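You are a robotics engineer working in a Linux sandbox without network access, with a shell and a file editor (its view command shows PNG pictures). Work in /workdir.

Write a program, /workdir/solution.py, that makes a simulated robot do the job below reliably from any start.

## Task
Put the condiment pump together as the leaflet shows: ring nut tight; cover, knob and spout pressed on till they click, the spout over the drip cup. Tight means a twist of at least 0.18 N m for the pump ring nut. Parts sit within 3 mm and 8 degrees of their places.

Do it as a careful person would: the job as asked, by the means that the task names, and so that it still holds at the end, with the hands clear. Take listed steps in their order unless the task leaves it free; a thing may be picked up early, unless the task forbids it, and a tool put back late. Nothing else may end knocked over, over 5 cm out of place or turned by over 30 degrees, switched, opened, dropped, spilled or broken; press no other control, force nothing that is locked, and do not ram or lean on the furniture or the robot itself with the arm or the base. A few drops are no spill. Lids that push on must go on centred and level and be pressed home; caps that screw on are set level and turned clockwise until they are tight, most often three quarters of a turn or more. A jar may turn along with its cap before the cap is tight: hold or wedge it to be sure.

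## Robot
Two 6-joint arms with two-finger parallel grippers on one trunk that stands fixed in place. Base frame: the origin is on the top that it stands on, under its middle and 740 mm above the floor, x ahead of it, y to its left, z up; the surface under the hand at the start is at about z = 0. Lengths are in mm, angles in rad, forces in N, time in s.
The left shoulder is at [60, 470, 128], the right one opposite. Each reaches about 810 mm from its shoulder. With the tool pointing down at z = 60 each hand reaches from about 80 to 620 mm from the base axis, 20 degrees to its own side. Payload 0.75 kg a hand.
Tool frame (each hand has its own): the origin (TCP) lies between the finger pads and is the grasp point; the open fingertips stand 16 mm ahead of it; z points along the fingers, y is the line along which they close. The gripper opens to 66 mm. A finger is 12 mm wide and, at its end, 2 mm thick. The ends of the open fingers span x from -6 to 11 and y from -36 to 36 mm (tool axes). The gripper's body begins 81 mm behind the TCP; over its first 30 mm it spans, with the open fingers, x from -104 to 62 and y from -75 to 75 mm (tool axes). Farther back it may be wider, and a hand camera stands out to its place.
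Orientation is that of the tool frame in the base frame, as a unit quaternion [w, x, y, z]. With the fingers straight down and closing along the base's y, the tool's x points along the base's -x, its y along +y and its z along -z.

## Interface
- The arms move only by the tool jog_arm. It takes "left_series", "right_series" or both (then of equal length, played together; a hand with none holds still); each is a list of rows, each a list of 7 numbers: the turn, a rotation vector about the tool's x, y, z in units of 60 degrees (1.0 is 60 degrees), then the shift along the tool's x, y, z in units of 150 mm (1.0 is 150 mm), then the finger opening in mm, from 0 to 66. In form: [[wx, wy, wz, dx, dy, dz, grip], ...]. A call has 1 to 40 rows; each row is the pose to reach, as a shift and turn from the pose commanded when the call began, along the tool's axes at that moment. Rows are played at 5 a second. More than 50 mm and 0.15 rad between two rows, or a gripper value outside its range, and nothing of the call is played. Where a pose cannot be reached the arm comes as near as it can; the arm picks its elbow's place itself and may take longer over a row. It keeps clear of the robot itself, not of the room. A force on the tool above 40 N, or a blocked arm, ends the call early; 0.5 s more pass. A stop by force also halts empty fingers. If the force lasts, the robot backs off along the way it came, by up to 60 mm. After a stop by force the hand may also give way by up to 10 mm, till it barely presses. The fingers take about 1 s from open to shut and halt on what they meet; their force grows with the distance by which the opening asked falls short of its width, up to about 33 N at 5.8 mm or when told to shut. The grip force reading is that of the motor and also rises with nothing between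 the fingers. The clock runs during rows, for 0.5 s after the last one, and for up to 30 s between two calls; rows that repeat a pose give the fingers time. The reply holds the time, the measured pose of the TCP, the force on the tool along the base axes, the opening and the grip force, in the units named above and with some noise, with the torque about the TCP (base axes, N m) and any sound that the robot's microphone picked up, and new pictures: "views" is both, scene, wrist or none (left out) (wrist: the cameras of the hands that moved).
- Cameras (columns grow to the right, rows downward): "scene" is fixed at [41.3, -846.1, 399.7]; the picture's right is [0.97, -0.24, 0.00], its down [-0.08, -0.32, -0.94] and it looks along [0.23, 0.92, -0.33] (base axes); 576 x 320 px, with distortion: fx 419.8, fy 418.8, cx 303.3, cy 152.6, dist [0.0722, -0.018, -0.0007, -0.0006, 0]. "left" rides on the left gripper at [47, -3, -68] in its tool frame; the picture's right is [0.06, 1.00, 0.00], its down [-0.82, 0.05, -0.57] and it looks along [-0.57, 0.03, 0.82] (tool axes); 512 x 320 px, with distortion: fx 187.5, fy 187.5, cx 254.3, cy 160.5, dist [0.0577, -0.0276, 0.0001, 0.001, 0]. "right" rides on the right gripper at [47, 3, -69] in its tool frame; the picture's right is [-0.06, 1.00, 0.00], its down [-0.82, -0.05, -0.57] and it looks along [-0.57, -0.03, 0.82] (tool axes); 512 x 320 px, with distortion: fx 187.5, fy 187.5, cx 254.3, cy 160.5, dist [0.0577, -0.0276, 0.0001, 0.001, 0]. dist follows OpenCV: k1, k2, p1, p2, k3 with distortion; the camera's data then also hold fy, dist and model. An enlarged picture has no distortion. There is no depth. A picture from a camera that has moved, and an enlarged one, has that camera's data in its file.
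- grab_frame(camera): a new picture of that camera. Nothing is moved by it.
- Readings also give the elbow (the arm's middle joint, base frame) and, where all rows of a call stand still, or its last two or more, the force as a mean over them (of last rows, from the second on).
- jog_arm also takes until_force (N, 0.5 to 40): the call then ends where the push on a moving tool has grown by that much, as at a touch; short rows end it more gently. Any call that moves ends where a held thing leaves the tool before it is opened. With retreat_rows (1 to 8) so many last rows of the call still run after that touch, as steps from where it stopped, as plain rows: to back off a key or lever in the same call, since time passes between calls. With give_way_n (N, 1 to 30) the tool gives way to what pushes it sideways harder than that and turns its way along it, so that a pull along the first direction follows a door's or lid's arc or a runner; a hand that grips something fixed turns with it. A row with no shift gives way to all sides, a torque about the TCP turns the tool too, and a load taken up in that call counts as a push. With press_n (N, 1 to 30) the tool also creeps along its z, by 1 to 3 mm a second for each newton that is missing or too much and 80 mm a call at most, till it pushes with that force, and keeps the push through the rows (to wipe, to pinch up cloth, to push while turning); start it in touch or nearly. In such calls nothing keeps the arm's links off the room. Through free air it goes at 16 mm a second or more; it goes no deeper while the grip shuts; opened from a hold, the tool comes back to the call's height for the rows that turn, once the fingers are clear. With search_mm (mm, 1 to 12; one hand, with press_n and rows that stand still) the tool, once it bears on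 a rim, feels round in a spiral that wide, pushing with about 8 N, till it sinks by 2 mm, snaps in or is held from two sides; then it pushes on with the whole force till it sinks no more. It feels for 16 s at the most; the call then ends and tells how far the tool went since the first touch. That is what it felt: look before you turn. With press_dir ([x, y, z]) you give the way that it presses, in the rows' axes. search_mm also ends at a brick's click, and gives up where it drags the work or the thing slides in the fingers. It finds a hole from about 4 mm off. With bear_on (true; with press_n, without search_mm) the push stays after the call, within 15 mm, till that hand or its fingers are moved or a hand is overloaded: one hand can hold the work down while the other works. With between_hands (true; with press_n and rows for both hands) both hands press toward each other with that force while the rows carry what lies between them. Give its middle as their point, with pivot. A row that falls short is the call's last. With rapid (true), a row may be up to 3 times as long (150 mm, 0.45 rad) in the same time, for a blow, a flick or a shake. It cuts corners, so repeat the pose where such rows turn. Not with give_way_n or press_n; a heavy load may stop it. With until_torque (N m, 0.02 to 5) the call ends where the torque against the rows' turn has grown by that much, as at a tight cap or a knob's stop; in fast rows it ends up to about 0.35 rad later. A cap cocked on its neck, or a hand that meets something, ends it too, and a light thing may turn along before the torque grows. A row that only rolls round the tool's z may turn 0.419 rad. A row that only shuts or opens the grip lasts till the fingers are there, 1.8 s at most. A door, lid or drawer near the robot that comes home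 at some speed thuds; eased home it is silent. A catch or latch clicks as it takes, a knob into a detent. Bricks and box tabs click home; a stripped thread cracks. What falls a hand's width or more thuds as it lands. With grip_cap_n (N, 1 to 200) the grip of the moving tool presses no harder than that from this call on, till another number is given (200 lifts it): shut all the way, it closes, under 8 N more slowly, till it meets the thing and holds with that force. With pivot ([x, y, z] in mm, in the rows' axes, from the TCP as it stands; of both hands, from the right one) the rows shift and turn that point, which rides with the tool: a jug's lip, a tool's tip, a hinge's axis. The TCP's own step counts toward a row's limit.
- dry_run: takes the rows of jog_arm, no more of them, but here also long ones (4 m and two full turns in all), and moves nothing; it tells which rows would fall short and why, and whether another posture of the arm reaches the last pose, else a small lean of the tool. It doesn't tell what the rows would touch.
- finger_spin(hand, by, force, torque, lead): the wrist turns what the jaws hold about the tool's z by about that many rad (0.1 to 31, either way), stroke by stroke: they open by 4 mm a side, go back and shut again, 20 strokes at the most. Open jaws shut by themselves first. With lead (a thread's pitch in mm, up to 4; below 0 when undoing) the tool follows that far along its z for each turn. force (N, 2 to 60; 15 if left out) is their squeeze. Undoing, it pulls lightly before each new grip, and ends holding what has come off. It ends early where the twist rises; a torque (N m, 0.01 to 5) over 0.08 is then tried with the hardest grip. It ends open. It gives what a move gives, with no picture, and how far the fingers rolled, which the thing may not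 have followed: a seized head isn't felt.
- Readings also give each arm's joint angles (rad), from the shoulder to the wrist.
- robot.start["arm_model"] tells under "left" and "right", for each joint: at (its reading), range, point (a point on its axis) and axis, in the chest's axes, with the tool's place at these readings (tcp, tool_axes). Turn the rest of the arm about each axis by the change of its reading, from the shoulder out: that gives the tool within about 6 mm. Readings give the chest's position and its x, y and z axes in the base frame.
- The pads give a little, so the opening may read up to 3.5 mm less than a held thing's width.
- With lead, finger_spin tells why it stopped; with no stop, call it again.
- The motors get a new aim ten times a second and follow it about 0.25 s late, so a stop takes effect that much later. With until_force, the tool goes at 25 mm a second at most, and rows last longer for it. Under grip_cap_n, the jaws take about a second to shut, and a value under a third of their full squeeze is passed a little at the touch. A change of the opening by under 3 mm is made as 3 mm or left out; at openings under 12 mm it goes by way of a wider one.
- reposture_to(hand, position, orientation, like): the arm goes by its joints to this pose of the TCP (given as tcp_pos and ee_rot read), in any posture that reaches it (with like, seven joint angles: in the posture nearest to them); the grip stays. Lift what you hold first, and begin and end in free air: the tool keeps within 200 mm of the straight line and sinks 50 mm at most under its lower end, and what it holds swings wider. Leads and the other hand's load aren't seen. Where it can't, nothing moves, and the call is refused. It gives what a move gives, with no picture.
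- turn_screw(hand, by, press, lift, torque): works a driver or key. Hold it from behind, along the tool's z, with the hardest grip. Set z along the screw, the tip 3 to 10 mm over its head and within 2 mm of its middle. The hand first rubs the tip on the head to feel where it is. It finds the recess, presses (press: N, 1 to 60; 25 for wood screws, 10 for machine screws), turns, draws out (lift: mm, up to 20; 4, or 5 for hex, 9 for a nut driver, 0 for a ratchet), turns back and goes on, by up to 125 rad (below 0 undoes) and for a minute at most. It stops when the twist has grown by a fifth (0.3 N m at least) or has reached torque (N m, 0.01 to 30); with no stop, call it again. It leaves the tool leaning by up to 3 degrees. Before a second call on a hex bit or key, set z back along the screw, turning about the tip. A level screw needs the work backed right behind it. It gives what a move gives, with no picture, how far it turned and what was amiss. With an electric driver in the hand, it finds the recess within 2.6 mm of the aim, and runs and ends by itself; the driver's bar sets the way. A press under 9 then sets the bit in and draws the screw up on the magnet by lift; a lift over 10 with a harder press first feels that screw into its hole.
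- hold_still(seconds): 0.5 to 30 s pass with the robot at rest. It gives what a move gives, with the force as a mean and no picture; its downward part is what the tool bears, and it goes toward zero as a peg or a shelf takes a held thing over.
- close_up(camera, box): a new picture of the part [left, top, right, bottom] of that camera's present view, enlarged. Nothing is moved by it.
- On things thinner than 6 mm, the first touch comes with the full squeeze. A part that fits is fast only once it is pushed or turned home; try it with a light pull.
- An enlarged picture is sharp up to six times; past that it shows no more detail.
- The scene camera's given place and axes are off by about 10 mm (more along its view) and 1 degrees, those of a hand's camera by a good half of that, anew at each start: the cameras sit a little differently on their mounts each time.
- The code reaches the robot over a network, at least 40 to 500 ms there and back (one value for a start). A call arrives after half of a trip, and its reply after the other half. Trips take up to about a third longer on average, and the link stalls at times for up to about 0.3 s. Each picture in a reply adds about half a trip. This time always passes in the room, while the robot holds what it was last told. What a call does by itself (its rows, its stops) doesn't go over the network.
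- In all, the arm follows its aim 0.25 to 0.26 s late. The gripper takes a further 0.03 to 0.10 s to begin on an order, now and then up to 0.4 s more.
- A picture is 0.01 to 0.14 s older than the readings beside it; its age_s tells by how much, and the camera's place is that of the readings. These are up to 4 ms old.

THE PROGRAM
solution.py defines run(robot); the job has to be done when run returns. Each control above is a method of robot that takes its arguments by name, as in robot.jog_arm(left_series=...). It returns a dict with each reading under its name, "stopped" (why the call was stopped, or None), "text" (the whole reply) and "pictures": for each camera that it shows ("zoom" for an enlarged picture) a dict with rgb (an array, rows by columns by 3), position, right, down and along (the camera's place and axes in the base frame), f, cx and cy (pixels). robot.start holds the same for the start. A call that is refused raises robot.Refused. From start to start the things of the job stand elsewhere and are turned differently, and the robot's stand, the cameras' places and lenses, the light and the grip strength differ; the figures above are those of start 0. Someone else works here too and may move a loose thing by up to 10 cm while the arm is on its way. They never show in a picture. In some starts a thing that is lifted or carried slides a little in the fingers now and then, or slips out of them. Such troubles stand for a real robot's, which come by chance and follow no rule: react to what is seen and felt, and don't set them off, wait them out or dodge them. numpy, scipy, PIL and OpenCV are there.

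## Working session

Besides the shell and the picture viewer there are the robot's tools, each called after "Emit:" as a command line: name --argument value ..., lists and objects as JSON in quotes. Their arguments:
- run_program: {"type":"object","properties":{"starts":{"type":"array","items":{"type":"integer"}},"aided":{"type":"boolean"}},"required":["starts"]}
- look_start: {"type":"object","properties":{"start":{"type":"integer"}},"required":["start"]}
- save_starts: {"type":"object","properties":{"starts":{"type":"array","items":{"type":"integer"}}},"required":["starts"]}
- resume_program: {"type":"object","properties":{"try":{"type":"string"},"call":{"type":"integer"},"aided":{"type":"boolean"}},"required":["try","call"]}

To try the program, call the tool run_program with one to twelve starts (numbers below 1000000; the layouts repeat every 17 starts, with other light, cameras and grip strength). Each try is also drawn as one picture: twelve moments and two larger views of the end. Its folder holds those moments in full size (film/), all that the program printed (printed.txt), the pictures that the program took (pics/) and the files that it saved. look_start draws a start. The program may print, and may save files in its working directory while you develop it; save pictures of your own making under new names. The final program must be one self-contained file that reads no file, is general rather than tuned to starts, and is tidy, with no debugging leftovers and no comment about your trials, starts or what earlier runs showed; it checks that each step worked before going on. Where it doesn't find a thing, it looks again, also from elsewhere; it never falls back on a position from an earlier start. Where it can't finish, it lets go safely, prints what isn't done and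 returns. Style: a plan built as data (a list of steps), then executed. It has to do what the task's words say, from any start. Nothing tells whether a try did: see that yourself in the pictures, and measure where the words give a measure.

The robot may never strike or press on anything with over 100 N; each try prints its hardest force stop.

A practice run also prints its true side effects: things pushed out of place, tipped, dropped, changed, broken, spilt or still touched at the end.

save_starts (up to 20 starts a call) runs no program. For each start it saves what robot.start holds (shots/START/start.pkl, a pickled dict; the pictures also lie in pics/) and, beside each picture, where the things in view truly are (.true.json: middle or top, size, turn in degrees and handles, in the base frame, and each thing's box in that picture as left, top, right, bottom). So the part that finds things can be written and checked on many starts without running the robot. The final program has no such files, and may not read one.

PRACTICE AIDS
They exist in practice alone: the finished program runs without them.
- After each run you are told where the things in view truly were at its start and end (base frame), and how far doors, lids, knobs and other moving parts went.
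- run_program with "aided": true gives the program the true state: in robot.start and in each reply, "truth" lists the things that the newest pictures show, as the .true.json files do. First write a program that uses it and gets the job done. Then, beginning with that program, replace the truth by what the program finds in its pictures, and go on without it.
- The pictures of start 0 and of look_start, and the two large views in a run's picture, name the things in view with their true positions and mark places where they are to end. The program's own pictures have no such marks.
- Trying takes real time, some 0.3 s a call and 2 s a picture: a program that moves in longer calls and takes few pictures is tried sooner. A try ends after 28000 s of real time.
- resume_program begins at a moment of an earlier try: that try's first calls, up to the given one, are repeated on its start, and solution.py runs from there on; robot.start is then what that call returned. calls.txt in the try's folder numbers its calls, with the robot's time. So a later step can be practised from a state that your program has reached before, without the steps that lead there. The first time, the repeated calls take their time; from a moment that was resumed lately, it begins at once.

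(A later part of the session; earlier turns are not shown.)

```bash
cd /workdir && cat src/p2_vision.py src/p3_belief.py
```

```text
# ---------------------------------------------------------------- pictures

def sample(image, pixels):
    pixels = pixels.astype(np.float32)
    return cv2.remap(image, pixels[..., 0], pixels[..., 1], cv2.INTER_LINEAR)


def camera_pose(data):
    result = pose(data["position"])
    result[:3, :3] = Rotation.from_matrix(np.c_[data["right"], data["down"], data["along"]]).as_matrix()
    return result


class Picture:
    """A picture with its lens, and the edges in it."""
    DIRECTIONS = 8

    def __init__(self, data):
        self.rgb = data["rgb"]
        self.size = np.array(self.rgb.shape[1::-1])
        self.focal = np.array([data["f"], data.get("fy", data["f"])])
        self.middle = np.array([data["cx"], data["cy"]])
        self.distortion = data.get("dist")
        self.maps = {}

    def project(self, points):
        """Pixels of points that are given in the camera's axes."""
        flat = points[..., :2] / np.maximum(points[..., 2:], 1)
        if self.distortion is not None:
            k1, k2, p1, p2, _ = self.distortion
            square = np.minimum((flat ** 2).sum(-1, keepdims=True), 2.8)
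            mixed = 2 * flat @ (p2, p1)
            flat = flat * (1 + k1 * square + k2 * square ** 2 + mixed[..., None]) + square * (p2, p1)
        return flat * self.focal + self.middle

    def shows(self, points, border=3):
        pixels = self.project(points)
        return (points[..., 2] > 15) & ((pixels > border) & (pixels < self.size - 1 - border)).all(-1)

    def normals(self, points, tangents):
        pixels = self.project(points)
        return pixels, unit(self.project(points + 0.05 * tangents) - pixels)[..., ::-1] * (-1, 1)

    @cached_property
    def smooth(self):
        return cv2.GaussianBlur(self.rgb.astype(np.float32), (0, 0), 1.0)

    @cached_property
    def gradients(self):
        return [cv2.Sobel(self.smooth, -1, *order, scale=1 / 8) for order in ((1, 0), (0, 1))]

    @cached_property
    def faint(self):
        """Edge strength that just stands out from the grain."""
        return max(2.0, 2.2 * float(np.quantile(norm(self.gradients[0][::3, ::3], axis=-1), 0.4)))

    @staticmethod
    def strength(dx, dy, nx, ny):
        across, along = dx * nx + dy * ny, dy * nx - dx * ny
        size = [np.sqrt(np.einsum("...i,...i", part, part)) for part in (across, along)]
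        return np.maximum(size[0] - 0.6 * size[1], 0)

    def nearest_edges(self, pixels, normals, gate):
        """For each pixel the offset of the likeliest edge along its normal, and a weight up to 1."""
        reach = int(2.5 * gate) + 3
        offsets = np.arange(-reach, reach + 1)
        places = pixels[:, None] + offsets[:, None] * normals[:, None]
        profile = self.strength(*[sample(g, places) for g in self.gradients], *normals.T[:, :, None, None])
        before, peak, after = profile[:, :-2], profile[:, 1:-1], profile[:, 2:]
        exact = offsets[1:-1] + np.clip((before - after) / np.minimum(before - 2 * peak + after, -1e-6) / 2, -1, 1)
        weight = ((peak >= before) & (peak > after)) * peak ** 2 / (peak ** 2 + self.faint ** 2)
        weight = weight * np.exp(-0.5 * (exact / gate) ** 2)
        best = np.arange(len(pixels)), weight.argmax(1)
        return exact[best], weight[best]

    def edge_map(self, slack):
        """For each direction, how surely such an edge runs within slack pixels of each pixel."""
        if slack not in self.maps:
            if slack == 0:
                angles = np.arange(self.DIRECTIONS) * np.pi / self.DIRECTIONS
                layers = [self.strength(*self.gradients, float(np.cos(a)), float(np.sin(a))) ** 2 for a in angles]
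                layers = [layer / (layer + (2 * self.faint) ** 2) for layer in layers]
            else:
                disc = cv2.getStructuringElement(cv2.MORPH_ELLIPSE, (2 * (slack // 2) + 1,) * 2)
                layers = [cv2.GaussianBlur(cv2.dilate(layer, disc), (0, 0), 0.5 * slack) for layer in self.edge_map(0)]
            self.maps[slack] = np.array(layers, np.float32)
        return self.maps[slack]

    def support(self, points, tangents, slack):
        """Mean edge support of outlines (one in each row of points) with the given tangents."""
        normals = self.normals(points[len(points) // 2], tangents)[1]
        layer = np.round(np.arctan2(normals[:, 1], normals[:, 0]) * self.DIRECTIONS / np.pi).astype(int)
        pixels = self.project(points) + 0.5
        within = np.clip(pixels, 0, self.size - 1)
        cells = within.astype(int)
        values = self.edge_map(slack)[layer % self.DIRECTIONS, cells[..., 1], cells[..., 0]]
        return np.where((pixels == within).all(-1), values, 0.1).mean(-1)


# ---------------------------------------------------------------- matching an outline

RAY = np.r_[np.arange(0.8, 8, 0.9), np.arange(8, 150, 2.5)]


def unhidden(solids, eye, points):
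    rays = points[:, None] + RAY[:, None] * unit(eye - points)[:, None]
    return ~np.any([solid.inside(rays).any(1) for solid in solids], axis=0)


def outline(solids, eye, step):
    """Points and tangents of the edges of a thing that an eye sees, all in the thing's axes."""
    points, tangents = stacked(solid.edges(eye, step) for solid in solids)
    seen = unhidden(solids, eye, points)
    return points[seen], tangents[seen]


@dataclass
class Match:
    """A thing's pose as a picture shows it: a twist from the expected pose, and what backs it."""
    twist: np.ndarray
    information: np.ndarray
    pull: np.ndarray
    quality: float
    merit: float


def edge_slopes(picture, view, points, tangents):
    """Pixels and normals of an outline, and how far a twist of the thing shifts each edge point."""
    seen = moved(view, points)
    pixels, normals = picture.normals(seen, tangents @ view[:3, :3].T)
    depth = np.maximum(seen[:, 2:], 1)
    slope = np.c_[normals, -(normals * seen[:, :2] / depth).sum(1)] * picture.focal[0] / depth @ view[:3, :3]
    return pixels, normals, np.c_[slope, np.cross(points, slope)]


def refine(picture, view, points, tangents, covariance, twist, gates):
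    """Pull an outline onto the nearest edges, within ever narrower gates."""
    stiffness = inv(covariance)
    for gate in gates:
        pixels, normals, slopes = edge_slopes(picture, view @ twisted(twist), points, tangents)
        offsets, weights = picture.nearest_edges(pixels, normals, gate)
        information = slopes.T @ (slopes * weights[:, None]) / gate ** 2
        pull = slopes.T @ (weights * offsets) / gate ** 2
        step = np.linalg.solve(information + stiffness, pull - stiffness @ twist)
        pull = pull + information @ twist
        twist = twist_of(twisted(twist) @ twisted(step))
    quality = weights.mean()
    return Match(twist, information, pull, quality, quality - 0.004 * twist @ stiffness @ twist)


def likely_twists(picture, view, points, tangents, covariance, width):
    """The few best places of an outline that may lie width pixels off, by a random search."""
    random = np.random.default_rng(0)
    few = slice(None, None, len(points) // 90 + 1)
    points, tangents = points[few], tangents[few] @ view[:3, :3].T
    root = np.linalg.cholesky(covariance)
    best, scale, count = np.zeros((1, 6)), 1.3, 2500
    while True:
        draws = np.vstack([best, best[random.integers(len(best), size=count)] + scale * random.normal(size=(count, 6))])
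        draws[len(draws) // 2] = best[0]
        twists = draws @ root.T
        placed = points @ Rotation.from_rotvec(twists[:, 3:]).as_matrix().transpose(0, 2, 1) + twists[:, None, :3]
        slack = int(2 ** np.clip(np.round(np.log2(width * scale / 4)), 0, 4))
        merit = picture.support(moved(view, placed), tangents, slack) - 0.003 * (draws ** 2).sum(1)
        best = draws[np.argsort(-merit)[:40]]
        scale, count = scale * 0.45, 1200
        if width * scale < 2:
            return best[[0, 2, 6, 15, 35]] @ root.T


def match(picture, view, visible, covariance):
    """Find a thing near its expected pose view; visible gives its outline for a pose."""
    points, tangents = visible(view)
    if len(points) < 12:
        return None
    slopes = edge_slopes(picture, view, points, tangents)[2]
    width = np.sqrt(((slopes @ covariance) * slopes).sum(1).mean())
    starts = [np.zeros(6)]
    if width > 2:
        starts += list(likely_twists(picture, view, points, tangents, covariance, width))
    narrowings = [(3, 2, 1.5, 1.2), (6, 5, 4, 3, 2, 1.5, 1.2)][:1 + (width > 4)]
    best = max((refine(picture, view, points, tangents, covariance, *trial) for trial in product(starts, narrowings)),
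               key=lambda found: found.merit)
    points, tangents = visible(view @ twisted(best.twist))
    if len(points) < 12:
        return None
    return refine(picture, view, points, tangents, covariance, best.twist, (1.5, 1.2, 1.2, 1.2))


# ---------------------------------------------------------------- what is known, and how well

class Belief:
    """A Kalman filter over the small errors of all frames, six numbers to a slot."""
    SIZE = 6 * 26

    def __init__(self):
        self.covariance = np.zeros((self.SIZE, self.SIZE))
        self.frames = []
        self.slots = iter([slice(i, i + 6) for i in range(0, self.SIZE, 6)])

    def reset(self, slot, covariance, kept=0.0):
        """Forget what is known of a slot, but for the share that is kept."""
        self.covariance[slot] *= kept
        self.covariance[:, slot] *= kept
        self.covariance[slot, slot] += (1 - kept ** 2) * covariance

    def update(self, slopes, information, pull):
        shared = self.covariance @ slopes.T
        gain = shared @ inv(np.eye(6) + information @ slopes @ shared)
        covariance = self.covariance - gain @ information @ shared.T
        self.covariance = (covariance + covariance.T) / 2
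        for frame in self.frames:
            frame.correct(gain @ pull)


class Frame:
    """An uncertain pose, which rides on its parent frame or stands in the room."""

    def __init__(self, belief, parent=None, local=np.eye(4), covariance=EXACT):
        self.belief, self.slot = belief, next(belief.slots)
        belief.frames.append(self)
        self.put(parent, local, covariance)

    def put(self, parent, local, covariance):
        self.parent, self.local = parent, local
        self.belief.reset(self.slot, covariance)

    def loosen(self, covariance):
        self.belief.covariance[self.slot, self.slot] += covariance

    def correct(self, error):
        self.local = self.local @ twisted(error[self.slot])

    @property
    def pose(self):
        return self.parent.pose @ self.local if self.parent else self.local

    @property
    def slopes(self):
        """How each error of the belief shifts and turns this frame, in the room's axes."""
        result = self.parent.slopes if self.parent else np.zeros((6, Belief.SIZE))
        result[:, self.slot] += adjoint(self.pose)
        return result

    def slopes_from(self, other):
        return adjoint(inv(self.pose)) @ (self.slopes - (other.slopes if other else 0))

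    def doubt(self, other):
        """Covariance of this frame's pose relative to another, in its own axes."""
        slopes = self.slopes_from(other)
        return slopes @ self.belief.covariance @ slopes.T

    def observe(self, other, slope, change, deviation):
        """Learn that slope times this frame's error, relative to another frame, is about change."""
        weight = slope / deviation ** 2
        self.belief.update(self.slopes_from(other), np.outer(weight, slope), weight * change)

    def attach(self, parent):
        """Ride on another parent from now on."""
        change = np.eye(Belief.SIZE)
        change[self.slot] = self.slopes_from(parent)
        self.belief.covariance = change @ self.belief.covariance @ change.T
        self.parent, self.local = parent, inv(parent.pose) @ self.pose if parent else self.pose


# ---------------------------------------------------------------- the arms

LINKS = ((Z, 0), (Y, 305.85), (Y, 300.02), (X, 0), (Y, 0), (X, 199.8))
LIMITS = np.array([(-2.9, 2.9), (-3.0, -0.22), (0.3, 2.8), (-2.95, 2.95), (0.3, 2.12), (-2.95, 2.95)])
INWARD = 1.34
STIFFNESS = np.array([43, 265, 227, 10.4, 37, 10.4]) * 1000
PLAY = np.array([3, 3, 6, 2.5, 2.5, 2.2]) / 1000
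PLAY_BY_LOAD = np.array([0, 1, 0, 0, 0, 0]) / 1000
DROOP = np.array([0, 1.9, 2.4, 0, 0, 0]) / 1000
SCATTER = np.array([1.8, 2, 3, 2.5, 3, 2.5]) / 1000
DOWN = turned(Y, np.pi)


def link_poses(joints):
    """Poses of the six joints and of the tool, from the shoulder."""
    frame, frames = np.eye(4), []
    for (axis, length), angle in zip(LINKS, joints):
        frames.append(frame @ turned(axis, angle))
        frame = frames[-1] @ pose(X * length)
    return frames + [frame @ turned(Y, np.pi / 2)]


def joint_twists(joints):
    frames = np.array(link_poses(joints)[:6])
    axes = np.einsum("ijk,ik->ij", frames[:, :3, :3], [axis for axis, _ in LINKS])
    return np.c_[np.cross(frames[:, :3, 3], axes), axes].T


def weight_torques(joints):
    """Torques (N m) of the arm's own weight."""
    _, shoulder, elbow, wrist, _, _, tool = link_poses(joints)
    middles = [(shoulder + elbow)[:3, 3] / 2, (elbow + wrist)[:3, 3] / 2, moved(tool, (-10, 0, -110))]
    wrenches = np.c_[np.tile(-Z, (3, 1)), np.cross(middles, -Z)] * 0.0085
    return (wrenches @ joint_twists(joints) * (np.arange(6) <= np.c_[[1, 2, 5]])).sum(0)


def own_room(joints):
    """Room between a hand and the foot or upper part of its own arm, as the robot reckons it."""
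    links = link_poses(joints)
    hand, elbow = moved(links[-1], HAND_SURFACE[::2]), links[2][:3, 3]
    from_foot = np.hypot(np.maximum(np.hypot(hand[:, 0], hand[:, 1]) - 93, 0), np.maximum(hand[:, 2] + 71, 0))
    from_arm = norm(hand - np.clip(hand @ elbow / (elbow @ elbow), 0, 1)[:, None] * elbow, axis=1)
    return min(from_foot.min() - 24, from_arm.min() - 34)


def solve_joints(tool):
    """Joint angles for a tool pose that is given from the shoulder, elbow up."""
    upper, fore, hand = (length for _, length in LINKS if length)
    wrist = tool[:3, 3] - hand * tool[:3, 2]
    elbow = np.arccos(np.clip((wrist @ wrist - upper ** 2 - fore ** 2) / (2 * upper * fore), -1, 1))
    shoulder = -np.arctan2(wrist[2], norm(wrist[:2])) - np.arctan2(fore * np.sin(elbow), upper + fore * np.cos(elbow))
    rest = turned(Y, -shoulder - elbow) @ turned(Z, -heading(wrist)) @ tool @ turned(Y, -np.pi / 2)
    return np.array([heading(wrist), shoulder, elbow, np.arctan2(rest[1, 0], -rest[2, 0]),
                     np.arccos(np.clip(rest[0, 0], -1, 1)), np.arctan2(rest[0, 1], rest[0, 2])])


class Linkage(Frame):
    """The end of an arm whose joints are off their readings, partly by a sag under its weight."""

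    def __init__(self, belief, shoulder):
        self.slot, self.sag_slot = next(belief.slots), next(belief.slots)
        self.belief, self.parent = belief, shoulder
        self.offsets, self.sag = np.zeros(6), np.zeros(6)
        belief.frames.append(self)
        belief.reset(self.slot, np.diag(np.square([1.6, 0.8, 1.3, 2.2, 1.6, 1.8]) * DEG ** 2))
        belief.reset(self.sag_slot, np.diag(np.square([0.01, 0.06, 0.3, 0.5, 0.5, 0.5]) * DEG ** 2))
        self.set_joints(np.zeros(6))

    def set_joints(self, joints):
        self.joints, self.load = joints, weight_torques(joints)
        self.correct(np.zeros(Belief.SIZE))

    def correct(self, error):
        self.offsets = self.offsets + error[self.slot]
        self.sag = self.sag + error[self.sag_slot]
        self.true_joints = self.joints + self.offsets + self.sag * self.load
        self.local = link_poses(self.true_joints)[-1]

    @property
    def slopes(self):
        result = self.parent.slopes
        twists = adjoint(self.parent.pose) @ joint_twists(self.true_joints)
        result[:, self.slot] += twists
        result[:, self.sag_slot] += twists * self.load
        return result


class Friction:
    """How far each joint's command leads its reading: by a bias, and by a play while it moves."""

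    def __init__(self):
        self.estimates = np.tile([0.0, 1.0], (6, 1))
        self.covariances = np.tile(np.diag([0.005, 0.25]) ** 2, (6, 1, 1))

    @staticmethod
    def slopes(joints, sides):
        return np.c_[np.ones(6), sides * (PLAY + PLAY_BY_LOAD * weight_torques(joints))]

    def lead(self, joints, sides=0):
        """The leads at a posture; sides tells which way each joint moves, if at all."""
        return (self.slopes(joints, sides) * self.estimates).sum(1)

    def learn(self, joints, sides, lead, travel):
        self.covariances += np.diag([3e-4 + 0.01 * travel, 0.01]) ** 2
        slopes = self.slopes(joints, sides)
        shared = np.einsum("jab,jb->ja", self.covariances, slopes)
        gain = shared / ((slopes * shared).sum(1) + SCATTER ** 2)[:, None] * (sides != 0)[:, None]
        self.estimates += gain * np.clip(lead - self.lead(joints, sides), -0.02, 0.02)[:, None]
        self.covariances -= gain[:, :, None] * shared[:, None]


class Arm:
    """One arm with its hand and camera."""
    SLOP = spread(0.5, 0.5, 0.1, 0.1)

    def __init__(self, robot, belief, side):
        self.robot, self.side, start = robot, side, robot.start
        self.origin = pose(np.add(start["arm_model"][side]["point"][1], start["chest position"]))
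        self.shoulder = Frame(belief, None, self.origin, spread(1, 1, 0.05, 0.05))
        self.linkage = Linkage(belief, self.shoulder)
        self.tool = Frame(belief, self.linkage, covariance=self.SLOP)
        mount = inv(self.reading(start)) @ camera_pose(start["pictures"][side])
        self.camera = Frame(belief, self.tool, mount, spread(4.5, 4.5, 0.5, 0.5))
        self.lens = Picture(start["pictures"][side])
        self.friction = Friction()
        self.limits = LIMITS.copy()
        self.limits[0] = np.sort(np.array([-INWARD, LIMITS[0, 1]]) * np.sign(self.origin[1, 3]))
        self.held, self.opening = None, WIDE_OPEN
        self.read(start)
        self.restart()

    def restart(self):
        """Take it that the robot's command is the measured pose, as at the start and after a stop."""
        self.commanded, self.wrench = self.joints + DROOP * self.linkage.load, np.zeros(6)

    @property
    def joints(self):
        return self.linkage.joints

    def reading(self, reply):
        result = pose(reply[self.side + "_tcp_pos"])
        result[:3, :3] = Rotation.from_quat(np.roll(reply[self.side + "_ee_rot"], -1)).as_matrix()
        return result

    def read(self, reply):
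        joints = solve_joints(inv(self.origin) @ self.reading(reply))
        kept = 0.97 * np.exp(-norm(joints - self.joints) / 0.5)
        self.linkage.set_joints(joints)
        self.tool.local = twisted(kept * twist_of(self.tool.local))
        self.tool.belief.reset(self.tool.slot, self.SLOP, kept)
        self.gap = reply[self.side + "_finger_gap"]
        self.reply = reply

    def joints_for(self, tool):
        """The readings at which the tool truly has this pose, or None where it is out of reach."""
        joints = solve_joints(inv(self.shoulder.pose) @ tool @ inv(self.tool.local))
        if (joints < LIMITS[:, 0] - 0.1).any() or (joints > LIMITS[:, 1] + 0.1).any() or joints[2] < 0.2:
            return None
        joints = joints - self.linkage.offsets
        joints = joints - self.linkage.sag * weight_torques(joints)
        return joints if self.slack(joints) > 0 and own_room(joints) > 0 else None

    def slack(self, joints):
        """How far the nearest joint is from an end of its range."""
        return np.minimum(joints - self.limits[:, 0], self.limits[:, 1] - joints).min()

    def tool_at(self, joints):
        true_joints = joints + self.linkage.offsets + self.linkage.sag * weight_torques(joints)
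        return self.shoulder.pose @ link_poses(true_joints)[-1] @ self.tool.local

    def lead(self, joints, sides=0):
        """How far the command must lead a posture to overcome friction and put on the wrench."""
        return self.friction.lead(joints, sides) + self.wrench @ joint_twists(joints) / STIFFNESS

    def command(self, commands, **options):
        """Play joint commands, one to a row; gives what the robot told of it."""
        poses = [link_poses(joints - DROOP * weight_torques(joints))[-1] for joints in [self.commanded, *commands]]
        text, self.commanded = "", commands[-1]
        for first in range(0, len(commands), 22):
            twists = [twist_of(inv(poses[first]) @ later) for later in poses[first + 1:first + 23]]
            rows = [[*(twist[3:] / (60 * DEG)).tolist(), *(twist[:3] / 150).tolist(), self.opening] for twist in twists]
            self.read(self.robot.jog_arm(**{self.side + "_series": rows}, **options))
            text += self.reply["text"]
            if self.reply["stopped"] or "out of reach" in text:
                self.restart()
                raise Trouble(f"the {self.side} arm was stopped: {self.reply['stopped'] or 'out of reach'}")
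        return text

    def follow(self, path, speed=30, free=True):
        """Lead the joints through the postures of a path, at so many mm a row.

        Each joint's play is taken up before it is to move, and let out at the end so that it rests.
        """
        commands, sides, start = [self.commanded], np.zeros(6), self.joints
        for here, goal in zip([start, *path], path):
            sides = np.where(np.abs(goal - here) > 6e-4, np.sign(goal - here), sides)
            if here is start:
                commands += eased(commands[-1], here + self.lead(here, 0.8 * sides), 20)
            commands += eased(commands[-1], goal + self.lead(goal, sides), speed)
        text = self.command(commands[1:] + commands[-1:] * 2 + [path[-1] + self.lead(path[-1])])
        if free:
            self.friction.learn(self.joints, sides, commands[-1] - self.joints, norm(self.joints - start))
        return text

    def line(self, tool, speed=10, free=True):
        """Move the tool straight to a pose."""
        start = self.tool.pose
        twist = twist_of(inv(start) @ tool)
        count = int(norm(twist[:3]) / 20 + norm(twist[3:]) / 0.15) + 1
        path = [self.joints_for(start @ twisted(twist * (i + 1) / count)) for i in range(count)]
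        if path[-1] is None:
            raise Trouble(f"the {self.side} hand can't reach its aim")
        return self.follow([joints for joints in path if joints is not None], speed, free)

    def push(self, force, point, torque=0 * Z):
        """Bear on what the hand touches with a force at a point and a torque (N mm), in the room's axes."""
        self.wrench = np.r_[force, np.cross(point - self.origin[:3, 3], force) + torque]
        goal = self.joints + self.lead(self.joints, np.clip(self.wrench @ joint_twists(self.joints) / 500, -1, 1))
        return self.command(eased(self.commanded, goal, 6) + [goal] * 2)

    def relax(self):
        self.push(0 * Z, 0 * Z)

    def grip(self, opening, **options):
        self.opening = float(np.clip(opening, 0, WIDE_OPEN))
        self.command([self.commanded] * 3, **options)


def eased(start, goal, speed):
    """Joint commands from start to goal, gentle at both ends if there are many."""
    ends = link_poses(start)[-1], link_poses(goal)[-1]
    length = max(norm(ends[1][:3, 3] - ends[0][:3, 3]), np.abs(goal - start) @ (330, 330, 330, 220, 220, 220) * 0.8)
    count = int(length / speed) + 1
    shares = np.arange(1, count + 1) / count
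    if count > 3:
        shares = np.cumsum(np.r_[0.3, 0.7, np.ones(count - 2), 0.7, 0.3]) / count
    return [start + share * (goal - start) for share in shares]
```

```bash
cd /workdir && cat src/p4_bench.py src/p5_search.py
```

```text
# ---------------------------------------------------------------- the bench: things, room to move, looking

class Thing(Frame):
    def __init__(self, belief, name, solids):
        super().__init__(belief)
        self.name, self.solids, self.found = name, solids, False
        self.surface = np.vstack([solid.surface() for solid in solids])
        self.middle = (self.surface.max(0) + self.surface.min(0)) / 2
        self.radius = norm(self.surface - self.middle, axis=1).max()

    @property
    def cloud(self):
        return moved(self.pose, self.surface)

    @property
    def centre(self):
        return moved(self.pose, self.middle)

    def hides(self, eye, points):
        """Which of the points this thing hides from an eye, all in the room's axes."""
        sight, offset = unit(eye - points), self.centre - points
        depth = (sight * offset).sum(1)
        near = (norm(offset, axis=1) ** 2 - depth ** 2 < self.radius ** 2) & (depth > -self.radius)
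        hidden = np.zeros(len(points), bool)
        if near.any():
            hidden[near] = ~unhidden(self.solids, *(moved(inv(self.pose), part) for part in (eye, points[near])))
        return hidden


POLE = np.vstack([circle(75 if height < 100 else 50, height, 24)[0] for height in range(0, 700, 15)])
ARM_FOOT = np.vstack([circle(105 if height < 30 else 70, height, 36)[0] for height in range(0, 140, 12)])
LEAFLET = np.array([(0.33 * z, y, z) for y in range(-230, 231, 10) for z in range(0, 281, 10)])
UNKNOWN_HEIGHT = 130
GOOD_MATCH, SURE_MATCH = 0.4, 0.62


class Bench:
    """The arms and the things, with the room that they leave."""

    def __init__(self, robot):
        self.robot, self.belief = robot, Belief()
        self.arms = [Arm(robot, self.belief, side) for side in ("left", "right")]
        self.things = {name: Thing(self.belief, name, solids) for name, solids in SOLIDS.items()}
        self.trays = [self.things["blue tray"], self.things["green tray"]]
        self.surveyed = False

    def other(self, arm):
        return self.arms[arm is self.arms[0]]

    @property
    def known(self):
        return [thing for thing in self.things.values() if thing.found]

    def floor(self, points):
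        """Height of the table or the tray under each point."""
        height = np.zeros(len(points))
        for tray in self.trays:
            if tray.found:
                height[(np.abs(moved(inv(tray.pose), points)[:, :2]) < TRAY.half).all(1)] = TRAY_FLOOR
        return height

    @property
    def far_edge(self):
        return max(tray.pose[0, 3] for tray in self.trays) + TRAY.half[0] + 3

    def fixtures(self):
        """Points on the camera pole, the arms' feet and the leaflet, which stands behind the trays."""
        clouds = [POLE] + [ARM_FOOT + arm.origin[:3, 3] * (1, 1, 0) for arm in self.arms]
        if all(tray.found for tray in self.trays):
            clouds.append(LEAFLET + (self.far_edge, np.mean([tray.pose[1, 3] for tray in self.trays]), 0))
        return np.vstack(clouds)

    def obstacles(self, *leaving_out):
        return np.vstack([self.fixtures()] + [thing.cloud for thing in self.known if thing not in leaving_out])

    @staticmethod
    def arm_cloud(arm, joints):
        elbow, wrist = (moved(arm.shoulder.pose, link[:3, 3]) for link in link_poses(joints)[2:4])
        forearm = steps_along(elbow, wrist, 25)[:, None] + 35 * np.vstack([np.eye(3), -np.eye(3)])
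        return np.vstack([moved(arm.tool_at(joints), HAND_SURFACE), forearm.reshape(-1, 3)])

    def hand_room(self, tool, gap, obstacles):
        """Distance from the hand at this pose to the nearest obstacle or the floor."""
        blocks = hand_blocks(gap)
        corners = moved(tool, np.vstack([block.corners + shift for block, shift in blocks]))
        room = (corners[:, 2] - (self.floor(corners) if self.surveyed else UNKNOWN_HEIGHT)).min()
        near = obstacles[((obstacles > corners.min(0) - 40) & (obstacles < corners.max(0) + 40)).all(1)]
        local = moved(inv(tool), near)
        return min(room, 40, *(block.distance(local - shift).min(initial=40) for block, shift in blocks))

    def overhead(self, arm, joints):
        """The posture over another at which the hand and its load pass above all things, or nearly."""
        tool = arm.tool_at(joints)
        lowest = moved(tool, np.vstack([HAND_SURFACE] + [moved(thing.local, thing.surface) for thing in [arm.held] if thing]))
        tops = [thing.cloud[:, 2].max() for thing in self.known if thing is not arm.held]
        for rise in np.arange(max(tops + [UNKNOWN_HEIGHT]) + 20 - lowest[:, 2].min(), 0, -20):
            higher = arm.joints_for(raised(tool, rise))
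            if higher is not None and np.abs(higher - joints).max() < 1.2:
                return higher
        return joints

    def route(self, arm, goal):
        """Postures that lead an arm, and what it holds, to a goal with room to spare."""
        other = self.other(arm)
        obstacles = np.vstack([self.obstacles(arm.held), self.arm_cloud(other, other.joints)])
        tree = cKDTree(obstacles)

        def room(joints):
            tool = arm.tool_at(joints)
            result = min(self.hand_room(tool, arm.gap, obstacles), own_room(joints) + 10)
            if arm.held:
                cloud = moved(tool @ arm.held.local, arm.held.surface[::3])
                result = min(result, cloud[:, 2].min() - TRAY_FLOOR, tree.query(cloud, distance_upper_bound=40)[0].min())
            return result

        def clear(path):
            postures = np.vstack([steps_along(a, b, 0.04, 1, 200) for a, b in zip(path, path[1:])])
            from_ends = [norm(postures - end, axis=1) for end in (path[0], path[-1])]
            needed = np.minimum(np.minimum(*[spare - 3 + 60 * away for spare, away in zip(at_ends, from_ends)]), 25)
            return all(room(postures[i]) > needed[i] for i in random.permutation(len(postures)))

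        random = np.random.default_rng(0)
        overheads = [self.overhead(arm, joints) for joints in (arm.joints, goal)]
        at_ends = room(arm.joints), room(goal)
        for attempt in range(300):
            boldness = min(attempt / 30, 1.5)
            vias = [end + boldness * random.normal((0, -0.3, 0.15, 0, 0.1, 0), (0.15, 0.15, 0.2, 0.1, 0.2, 0.1))
                    for end in overheads]
            path = [arm.joints, *np.clip(vias, *arm.limits.T), goal]
            if clear(path):
                return path[1:]
        raise Trouble(f"no free way for the {arm.side} arm")

    def travel(self, arm, goal):
        arm.follow(self.route(arm, goal))

    def vantage(self, arm, target, azimuth, elevation, distance, obstacles=None, room=30):
        """A posture from which the camera sees a point, as nearly as may be in the given way."""
        other = self.other(arm)
        obstacles = np.vstack([self.obstacles(arm.held), self.arm_cloud(other, other.joints) if obstacles is None
                               else obstacles])
        changes = product(range(-12, 13), range(-2, 5), range(-1, 5))
        for turn, rise, back in sorted(changes, key=lambda change: norm(np.multiply(change, (0.7, 1, 1)))):
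            sight = pose(target, Z * (azimuth + turn * 15 * DEG)) @ DOWN @ turned(Y, elevation + (rise * 8 - 90) * DEG)
            tool = sight @ pose(-Z * distance * 1.15 ** back, Y * 20 * DEG) @ pose(-arm.camera.local[:3, 3])
            joints = arm.joints_for(tool)
            if joints is not None and min(self.hand_room(tool, WIDE_OPEN, obstacles), own_room(joints) + 10) > room:
                return joints
        raise Trouble(f"no place for the {arm.side} camera")

    def photograph(self, arm, points=None, margin=12):
        """A picture from a hand's camera, enlarged round the points if some are given."""
        if points is None:
            return Picture(self.robot.grab_frame(camera=arm.side)["pictures"][arm.side])
        lens, seen = arm.lens, moved(inv(arm.camera.pose), points)
        seen = seen[lens.shows(seen, 0)]
        if not len(seen):
            return self.photograph(arm)
        pixels, scale = lens.project(seen), lens.focal[0] / np.median(seen[:, 2])
        share = ((np.ptp(pixels, axis=0) + 2 * margin * scale) / lens.size).max()
        half = lens.size / 2 * np.clip(max(share, 0.17 * scale), 1 / 6, 0.99)
        middle = np.clip((pixels.max(0) + pixels.min(0)) / 2, half, lens.size - half)
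        frame = np.round(np.r_[middle - half, middle + half]).astype(int).tolist()
        return Picture(self.robot.close_up(camera=arm.side, box=frame)["pictures"]["zoom"])

    def in_sight(self, arm, points, leaving_out=None):
        """Which points neither a hand nor a known thing hides from an arm's camera."""
        eye = arm.camera.pose[:3, 3]
        hidden = [thing.hides(eye, points) for thing in self.known if thing is not leaving_out]
        for hand in self.arms:
            local_eye, local = (moved(inv(hand.tool.pose), part) for part in (eye, points))
            blocks = hand_blocks(hand.gap)[:2 if hand is arm else None]
            hidden += [block.hides(local_eye - shift, local - shift, 1.0) for block, shift in blocks]
        return ~np.any(hidden, axis=0)

    def visible_outline(self, arm, picture, thing, view):
        step = 5 * norm(moved(view, thing.middle)) / picture.focal[0]
        points, tangents = outline(thing.solids, inv(view)[:3, 3], step)
        shown = picture.shows(moved(view, points))
        shown[shown] = self.in_sight(arm, moved(arm.camera.pose @ view, points[shown]), thing)
        return points[shown], tangents[shown]

    def compare(self, arm, picture, thing, outline_of=None):
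        """Match a thing in a picture near where it is believed to be."""
        return match(picture, inv(arm.camera.pose) @ thing.pose,
                     outline_of or partial(self.visible_outline, arm, picture, thing),
                     thing.doubt(arm.camera) + spread(0.2, 0.2, 0.1, 0.1))

    def accept(self, arm, thing, found, coarseness=1):
        """Let a match move the belief; no picture counts as finer than a floor."""
        damping = inv(np.eye(6) + found.information @ spread(0.1, 0.1, 0.12, 0.15) * coarseness ** 2)
        self.belief.update(thing.slopes_from(arm.camera), damping @ found.information, damping @ found.pull)

    def register(self, arm, picture, thing, coarseness=1):
        """Whether a picture shows a thing about where it is believed to be; None if it is hidden."""
        found = self.compare(arm, picture, thing)
        if found is None:
            return None
        if found.quality > GOOD_MATCH:
            self.accept(arm, thing, found, coarseness)
        return found.quality > GOOD_MATCH

    def calibrate_fingers(self, arm):
        """Find the camera's place on its hand from the edges of the fingers."""
        lines = Lines([edge * (1, side, 1) + Y * side * arm.gap / 2 for edge in FINGER_EDGES for side in (1, -1)])
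        points, tangents = lines.edges(None, 1)
        picture = self.photograph(arm, moved(arm.tool.pose, points), 8)
        found = self.compare(arm, picture, arm.tool, lambda view: (points, tangents))
        if found.quality > 0.6:
            self.accept(arm, arm.tool, found, 3)


# ---------------------------------------------------------------- finding the things

def tray_mask(picture, tray):
    red, green, blue = picture.smooth.transpose(2, 0, 1)
    excess = blue - np.maximum(red, 0.8 * green) if tray.name == "blue tray" else green - np.maximum(red, blue)
    return np.clip(excess / (red + green + blue + 30) * 20 - 0.3, 0, 1)


def ground_grid(middle, reach, step):
    x, y = np.meshgrid(*[np.arange(at - reach, at + reach + 0.1, step) for at in middle[:2]])
    return np.c_[x.ravel(), y.ravel(), np.zeros(x.size)]


def outward(arm, point):
    return heading(point[:2] - arm.origin[:2, 3])


def find_tray(bench, arm, tray):
    """Find a tray by its colour, in front of an arm, and align the arm's camera with it."""
    aim = np.array([320, 0.65 * arm.origin[1, 3], 0])
    for attempt in range(5):
        bench.travel(arm, bench.vantage(arm, aim, attempt * 0.3, 70 * DEG, 380))
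        picture = bench.photograph(arm)
        mask, ground = tray_mask(picture, tray), ground_grid(aim, 350, 4)
        seen = moved(inv(arm.camera.pose), ground)
        values = sample(mask, picture.project(seen)[None])[0] * picture.shows(seen)
        cells = (values > 0.5).reshape(2 * [int(len(ground) ** 0.5)]).astype(np.uint8)
        count, labels, stats, _ = cv2.connectedComponentsWithStats(cv2.morphologyEx(cells, cv2.MORPH_OPEN, np.ones((3, 3))))
        if count < 2:
            continue
        patch = ground[labels.ravel() == 1 + stats[1:, cv2.CC_STAT_AREA].argmax(), :2]
        middle, _, angle = cv2.minAreaRect(patch.astype(np.float32))
        aim = np.r_[middle, 0]
        tray.put(None, pose(aim, Z * wrapped(4 * angle * DEG) / 4), spread(20, 0.1, 0.02, 4))
        picture.smooth = np.dstack([100 * mask] * 3)
        found = bench.compare(arm, picture, tray, lambda view: outline([TRAY], inv(view)[:3, 3], 6))
        if found and found.quality > 0.5:
            bench.accept(arm, tray, found, 12)
            tray.found = True
            return
    raise Trouble(f"the {tray.name} is not to be seen")


def calibrate(bench, arm, tray):
    """Learn an arm's errors by looking at its tray from several sides."""
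    views = [((0, 0), 30, 65, 320), ((0, 0), -60, 60, 300), ((-60, 0), 80, 65, 280), ((40, 0), 0, 40, 280),
             ((0, 0), -110, 70, 300)]
    sign = np.sign(arm.origin[1, 3])
    for (x, y), azimuth, elevation, distance in views:
        aim = moved(tray.pose, (x, y, 0))
        bench.travel(arm, bench.vantage(arm, aim, sign * azimuth * DEG, elevation * DEG, distance))
        bench.register(arm, bench.photograph(arm), tray, 5)
        bench.register(arm, bench.photograph(arm, aim[None], 110), tray, 5)
        bench.calibrate_fingers(arm)
        arm.grip(arm.opening - 12)
    arm.grip(WIDE_OPEN)


KEYED = ("jar", "cover", "spout")
TONES = {"cup": "red", "collar": "red", "nut": "dark", "knob": "dark", "ball": "pale"}
STOCK = (("cover", "barrel", "spring", "ball"), ("plunger", "cup", "nut", "knob", "collar", "spout"))


def yaws(step):
    return [turned(Z, angle * DEG) for angle in np.arange(0, 360, step)]


def resting(thing, turn):
    """The pose in which a thing, turned so, touches the floor with its middle over the origin."""
    middle = moved(turn, thing.middle) if abs(turn[2, 2]) < 0.9 else np.zeros(3)
    return pose(-np.r_[middle[:2], moved(turn, thing.surface)[:, 2].min()]) @ turn


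def rests(thing, fallen):
    """The poses in which a thing may be met, with how far it may lean from them (degrees)."""
    if thing.name == "spout":
        leans = [turned(Y, 7 * DEG)] + [turned(X, side * 90 * DEG) for side in (1, -1)]
        return [(yaw @ resting(thing, lean), 8) for lean in leans for yaw in yaws(12)]
    found = [(yaw, 0.2) for yaw in yaws(15 if thing.name == "jar" else 360)]
    if thing.name == "plunger":
        found = [(np.eye(4), 2)]
    if fallen and thing.name not in ("jar", "cover", "ball"):
        found += [(yaw @ resting(thing, turned(Y, 90 * DEG)), 6) for yaw in yaws(12)]
        found += [(resting(thing, turned(Y, np.pi)), 2)]
    return found


def scan(arm, picture, thing, poses, places, step, count):
    """Edge support of a thing for each pose at each place; places lie step mm apart."""
    to_camera, eye = inv(arm.camera.pose), arm.camera.pose[:3, 3]
    scores = np.zeros((len(poses), len(places)))
    tiles = np.unique(np.floor((places - places.min(0))[:, :2] / 70), axis=0, return_inverse=True)[1]
    for tile in range(tiles.max() + 1):
        here = places[tiles == tile]
        grain = norm(here.mean(0) - eye) / picture.focal[0]
        slack = int(2 ** np.clip(np.round(np.log2(0.7 * step / grain)), 0, 4))
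        for i, rest in enumerate(poses):
            points, tangents = outline(thing.solids, moved(inv(rest), eye - here.mean(0)), 10 * thing.radius / count)
            scores[i, tiles == tile] = picture.support(moved(to_camera, moved(rest, points) + here[:, None]),
                                                       tangents @ (to_camera @ rest)[:3, :3].T, slack)
    return scores


def has_tone(picture, thing, points):
    """Whether points in the camera's axes have the colour of a thing."""
    colours = sample(picture.smooth, picture.project(points)[None])[0]
    light = colours.max(1) / np.quantile(picture.smooth[::8, ::8].max(-1), 0.8)
    grey = np.ptp(colours, axis=1) < 0.25 * colours.max(1) + 8
    tones = {"red": colours[:, 0] > 1.4 * colours[:, 1:].max(1) + 5, "dark": grey & (light < 0.65),
             "pale": grey & (light > 0.55)}
    return tones.get(TONES.get(thing.name), light > 0)


def candidates(bench, arm, picture, thing, aim, reach, fallen):
    """The likeliest poses of a thing near a point, each with its lean."""
    places = ground_grid(aim, reach, 3)
    places[:, 2] = bench.floor(places)
    middles = places + Z * min(thing.middle[2], 12)
    seen = moved(inv(arm.camera.pose), middles)
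    keep = picture.shows(seen, 10) & has_tone(picture, thing, seen) & (places[:, 0] < bench.far_edge)
    taken = cKDTree(bench.obstacles(thing, *bench.trays)[:, :2])
    keep[keep] = taken.query(places[keep, :2])[0] > min(np.abs(thing.surface[:, 1]).max(), 40) - 3
    keep[keep] = bench.in_sight(arm, middles[keep], thing)
    if not keep.any():
        return
    places, options = places[keep], rests(thing, fallen)
    scores = scan(arm, picture, thing, [rest for rest, _ in options], places, 3, 50)
    turns = np.array([rest[:3, :3].ravel() for rest, _ in options])
    for _ in range(3 if len(options) == 1 else 16):
        i, j = np.unravel_index(scores.argmax(), scores.shape)
        yield pose(places[j]) @ options[i][0], options[i][1]
        scores[np.ix_(norm(turns - turns[i], axis=1) < 0.35, norm(places - places[j], axis=1) < 7)] = 0


def suppose(thing, guess, lean):
    """Put a thing where a scan sees it."""
    yaw = 4 if thing.name in KEYED or abs(guess[2, 2]) < 0.9 else 0.01
    height = 4 if thing.name == "ball" else 0.3 + 0.5 * lean
    own_axes = adjoint(inv(guess) @ pose(moved(guess, thing.middle * (1, 1, lean > 3))))
    thing.put(None, guess, own_axes @ spread(3, height, lean, yaw) @ own_axes.T)


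def spot(bench, arm, picture, thing, aim, reach, fallen):
    """Suppose a thing where a picture best shows it near a point; gives how well, and the pose seen."""
    rated = [(0, thing.pose, 0.2, thing.pose)]
    for guess, lean in candidates(bench, arm, picture, thing, aim, reach, fallen):
        suppose(thing, guess, lean)
        found = bench.compare(arm, picture, thing)
        if found:
            seen = guess @ twisted(found.twist)
            points = moved(seen, outline(thing.solids, moved(inv(seen), arm.camera.pose[:3, 3]), 3)[0])
            share = np.mean(picture.shows(moved(inv(arm.camera.pose), points)) & bench.in_sight(arm, points, thing))
            rated.append((found.merit * min(1, share + 0.15), guess, lean, seen))
    merit, guess, lean, seen = max(rated, key=lambda entry: entry[0])
    suppose(thing, guess, lean)
    return merit, seen


def examine(bench, arm, thing, fallen):
    """Take a close look at a supposed thing; it counts as found if it shows well."""
    picture = bench.photograph(arm, thing.cloud, 16)
    merit, seen = spot(bench, arm, picture, thing, thing.centre, 36 if thing.name == "jar" else 27, fallen)
    if thing.name == "cover" and merit:
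        scores = scan(arm, picture, thing, [seen @ yaw for yaw in yaws(4)], np.zeros((1, 3)), 3, 500)
        suppose(thing, thing.pose @ yaws(4)[scores.argmax()], 0.2)
    if merit > SURE_MATCH:
        thing.found = bool(bench.register(arm, picture, thing, 3))
    return merit


def visit(bench, arm, point, turn=0, elevation=58, distance=290):
    bench.travel(arm, bench.vantage(arm, point, outward(arm, point) + turn * DEG, elevation * DEG, distance))


def search(bench, arm, things, aims, fallen=False):
    """Look for things round each aim in turn, then follow up the best leads from nearer by."""
    leads = []
    for aim in aims:
        if all(thing.found for thing in things):
            return
        visit(bench, arm, aim)
        picture = bench.photograph(arm, aim[None], 125)
        for thing in things:
            if not thing.found and spot(bench, arm, picture, thing, aim, 190, fallen)[0] > 0.35:
                leads.append((examine(bench, arm, thing, fallen), thing, thing.pose))
    for _, thing, guess in sorted(leads, key=lambda lead: -lead[0])[:8]:
        for turn in (-40, 40):
            if not thing.found:
                suppose(thing, guess, 1)
                visit(bench, arm, thing.centre, turn, 65, 200)
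                if examine(bench, arm, thing, fallen) < GOOD_MATCH:
                    break


def sweep(bench, arm):
    """Points to look at so that all of an arm's side of the table is seen."""
    centre, side = bench.trays[bench.arms.index(arm)].pose[:3, 3], np.sign(arm.origin[1, 3])
    offsets = (90, -90), (90, 100), (-60, 100), (-60, -90), (-200, -130), (-190, 40), (20, 190), (-150, -240)
    return [centre * (1, 1, 0) + (x, side * y, 0) for x, y in offsets]


def find_again(bench, thing):
    """Search for a thing that is not where it was: first nearby, then on the whole table."""
    last, thing.found = thing.centre * (1, 1, 0), False
    arms = sorted(bench.arms, key=lambda arm: norm(arm.origin[:3, 3] - last))
    search(bench, arms[0], [thing], [last + shift for shift in (0, 70 * Y, -70 * Y, 60 * X, -70 * X)], True)
    for arm in arms:
        search(bench, arm, [thing], sweep(bench, arm), True)
    if not thing.found:
        raise Trouble(f"the {thing.name} is nowhere to be seen")


def revisit(bench, thing):
    """Look at a loose thing from near by and from two sides; search for it if it has gone."""
    for _ in range(3):
        arm = min(bench.arms, key=lambda arm: norm(arm.origin[:3, 3] - thing.centre))
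        verdicts = []
        for turn in (-35, 35):
            visit(bench, arm, thing.centre, turn, 60, 170 + thing.radius)
            verdicts.append(bench.register(arm, bench.photograph(arm, thing.cloud), thing, 2))
        if verdicts[-1] or verdicts == [True, None]:
            return settle(bench, thing)
        find_again(bench, thing)
    raise Trouble(f"the {thing.name} does not show clearly")


def settle(bench, thing):
    """Take it that a thing which is nearly on the floor rests on it."""
    lowest = thing.cloud[thing.cloud[:, 2].argmin()]
    rise = bench.floor(lowest[None])[0] - lowest[2]
    if abs(rise) < 3.5:
        thing.observe(None, np.r_[Z, np.cross(lowest, Z)] @ adjoint(thing.pose), rise, 0.4)


def park(bench, arm):
    visit(bench, arm, bench.trays[bench.arms.index(arm)].pose[:3, 3], 0, 70, 380)


def survey(bench):
    """Learn the arms' errors and find everything on the table."""
    for task in (find_tray, calibrate):
        for arm, tray in zip(bench.arms, bench.trays):
            task(bench, arm, tray)
    jar = bench.things["jar"]
    middle = np.mean([tray.pose[:3, 3] for tray in bench.trays], axis=0)
    for arm, names in zip(bench.arms, STOCK):
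        search(bench, arm, [jar], [middle + 40 * Z + shift for shift in (0, 60 * X, -60 * X)])
        for turn in (-30, 30) if jar.found else ():
            visit(bench, arm, jar.centre, turn, 45)
            bench.register(arm, bench.photograph(arm, jar.cloud), jar, 3)
        for group in (names[:-1], names[-1:]):
            search(bench, arm, [bench.things[name] for name in group], sweep(bench, arm))
        park(bench, arm)
    for thing in bench.things.values():
        if not thing.found:
            find_again(bench, thing)
    bench.surveyed = True
```

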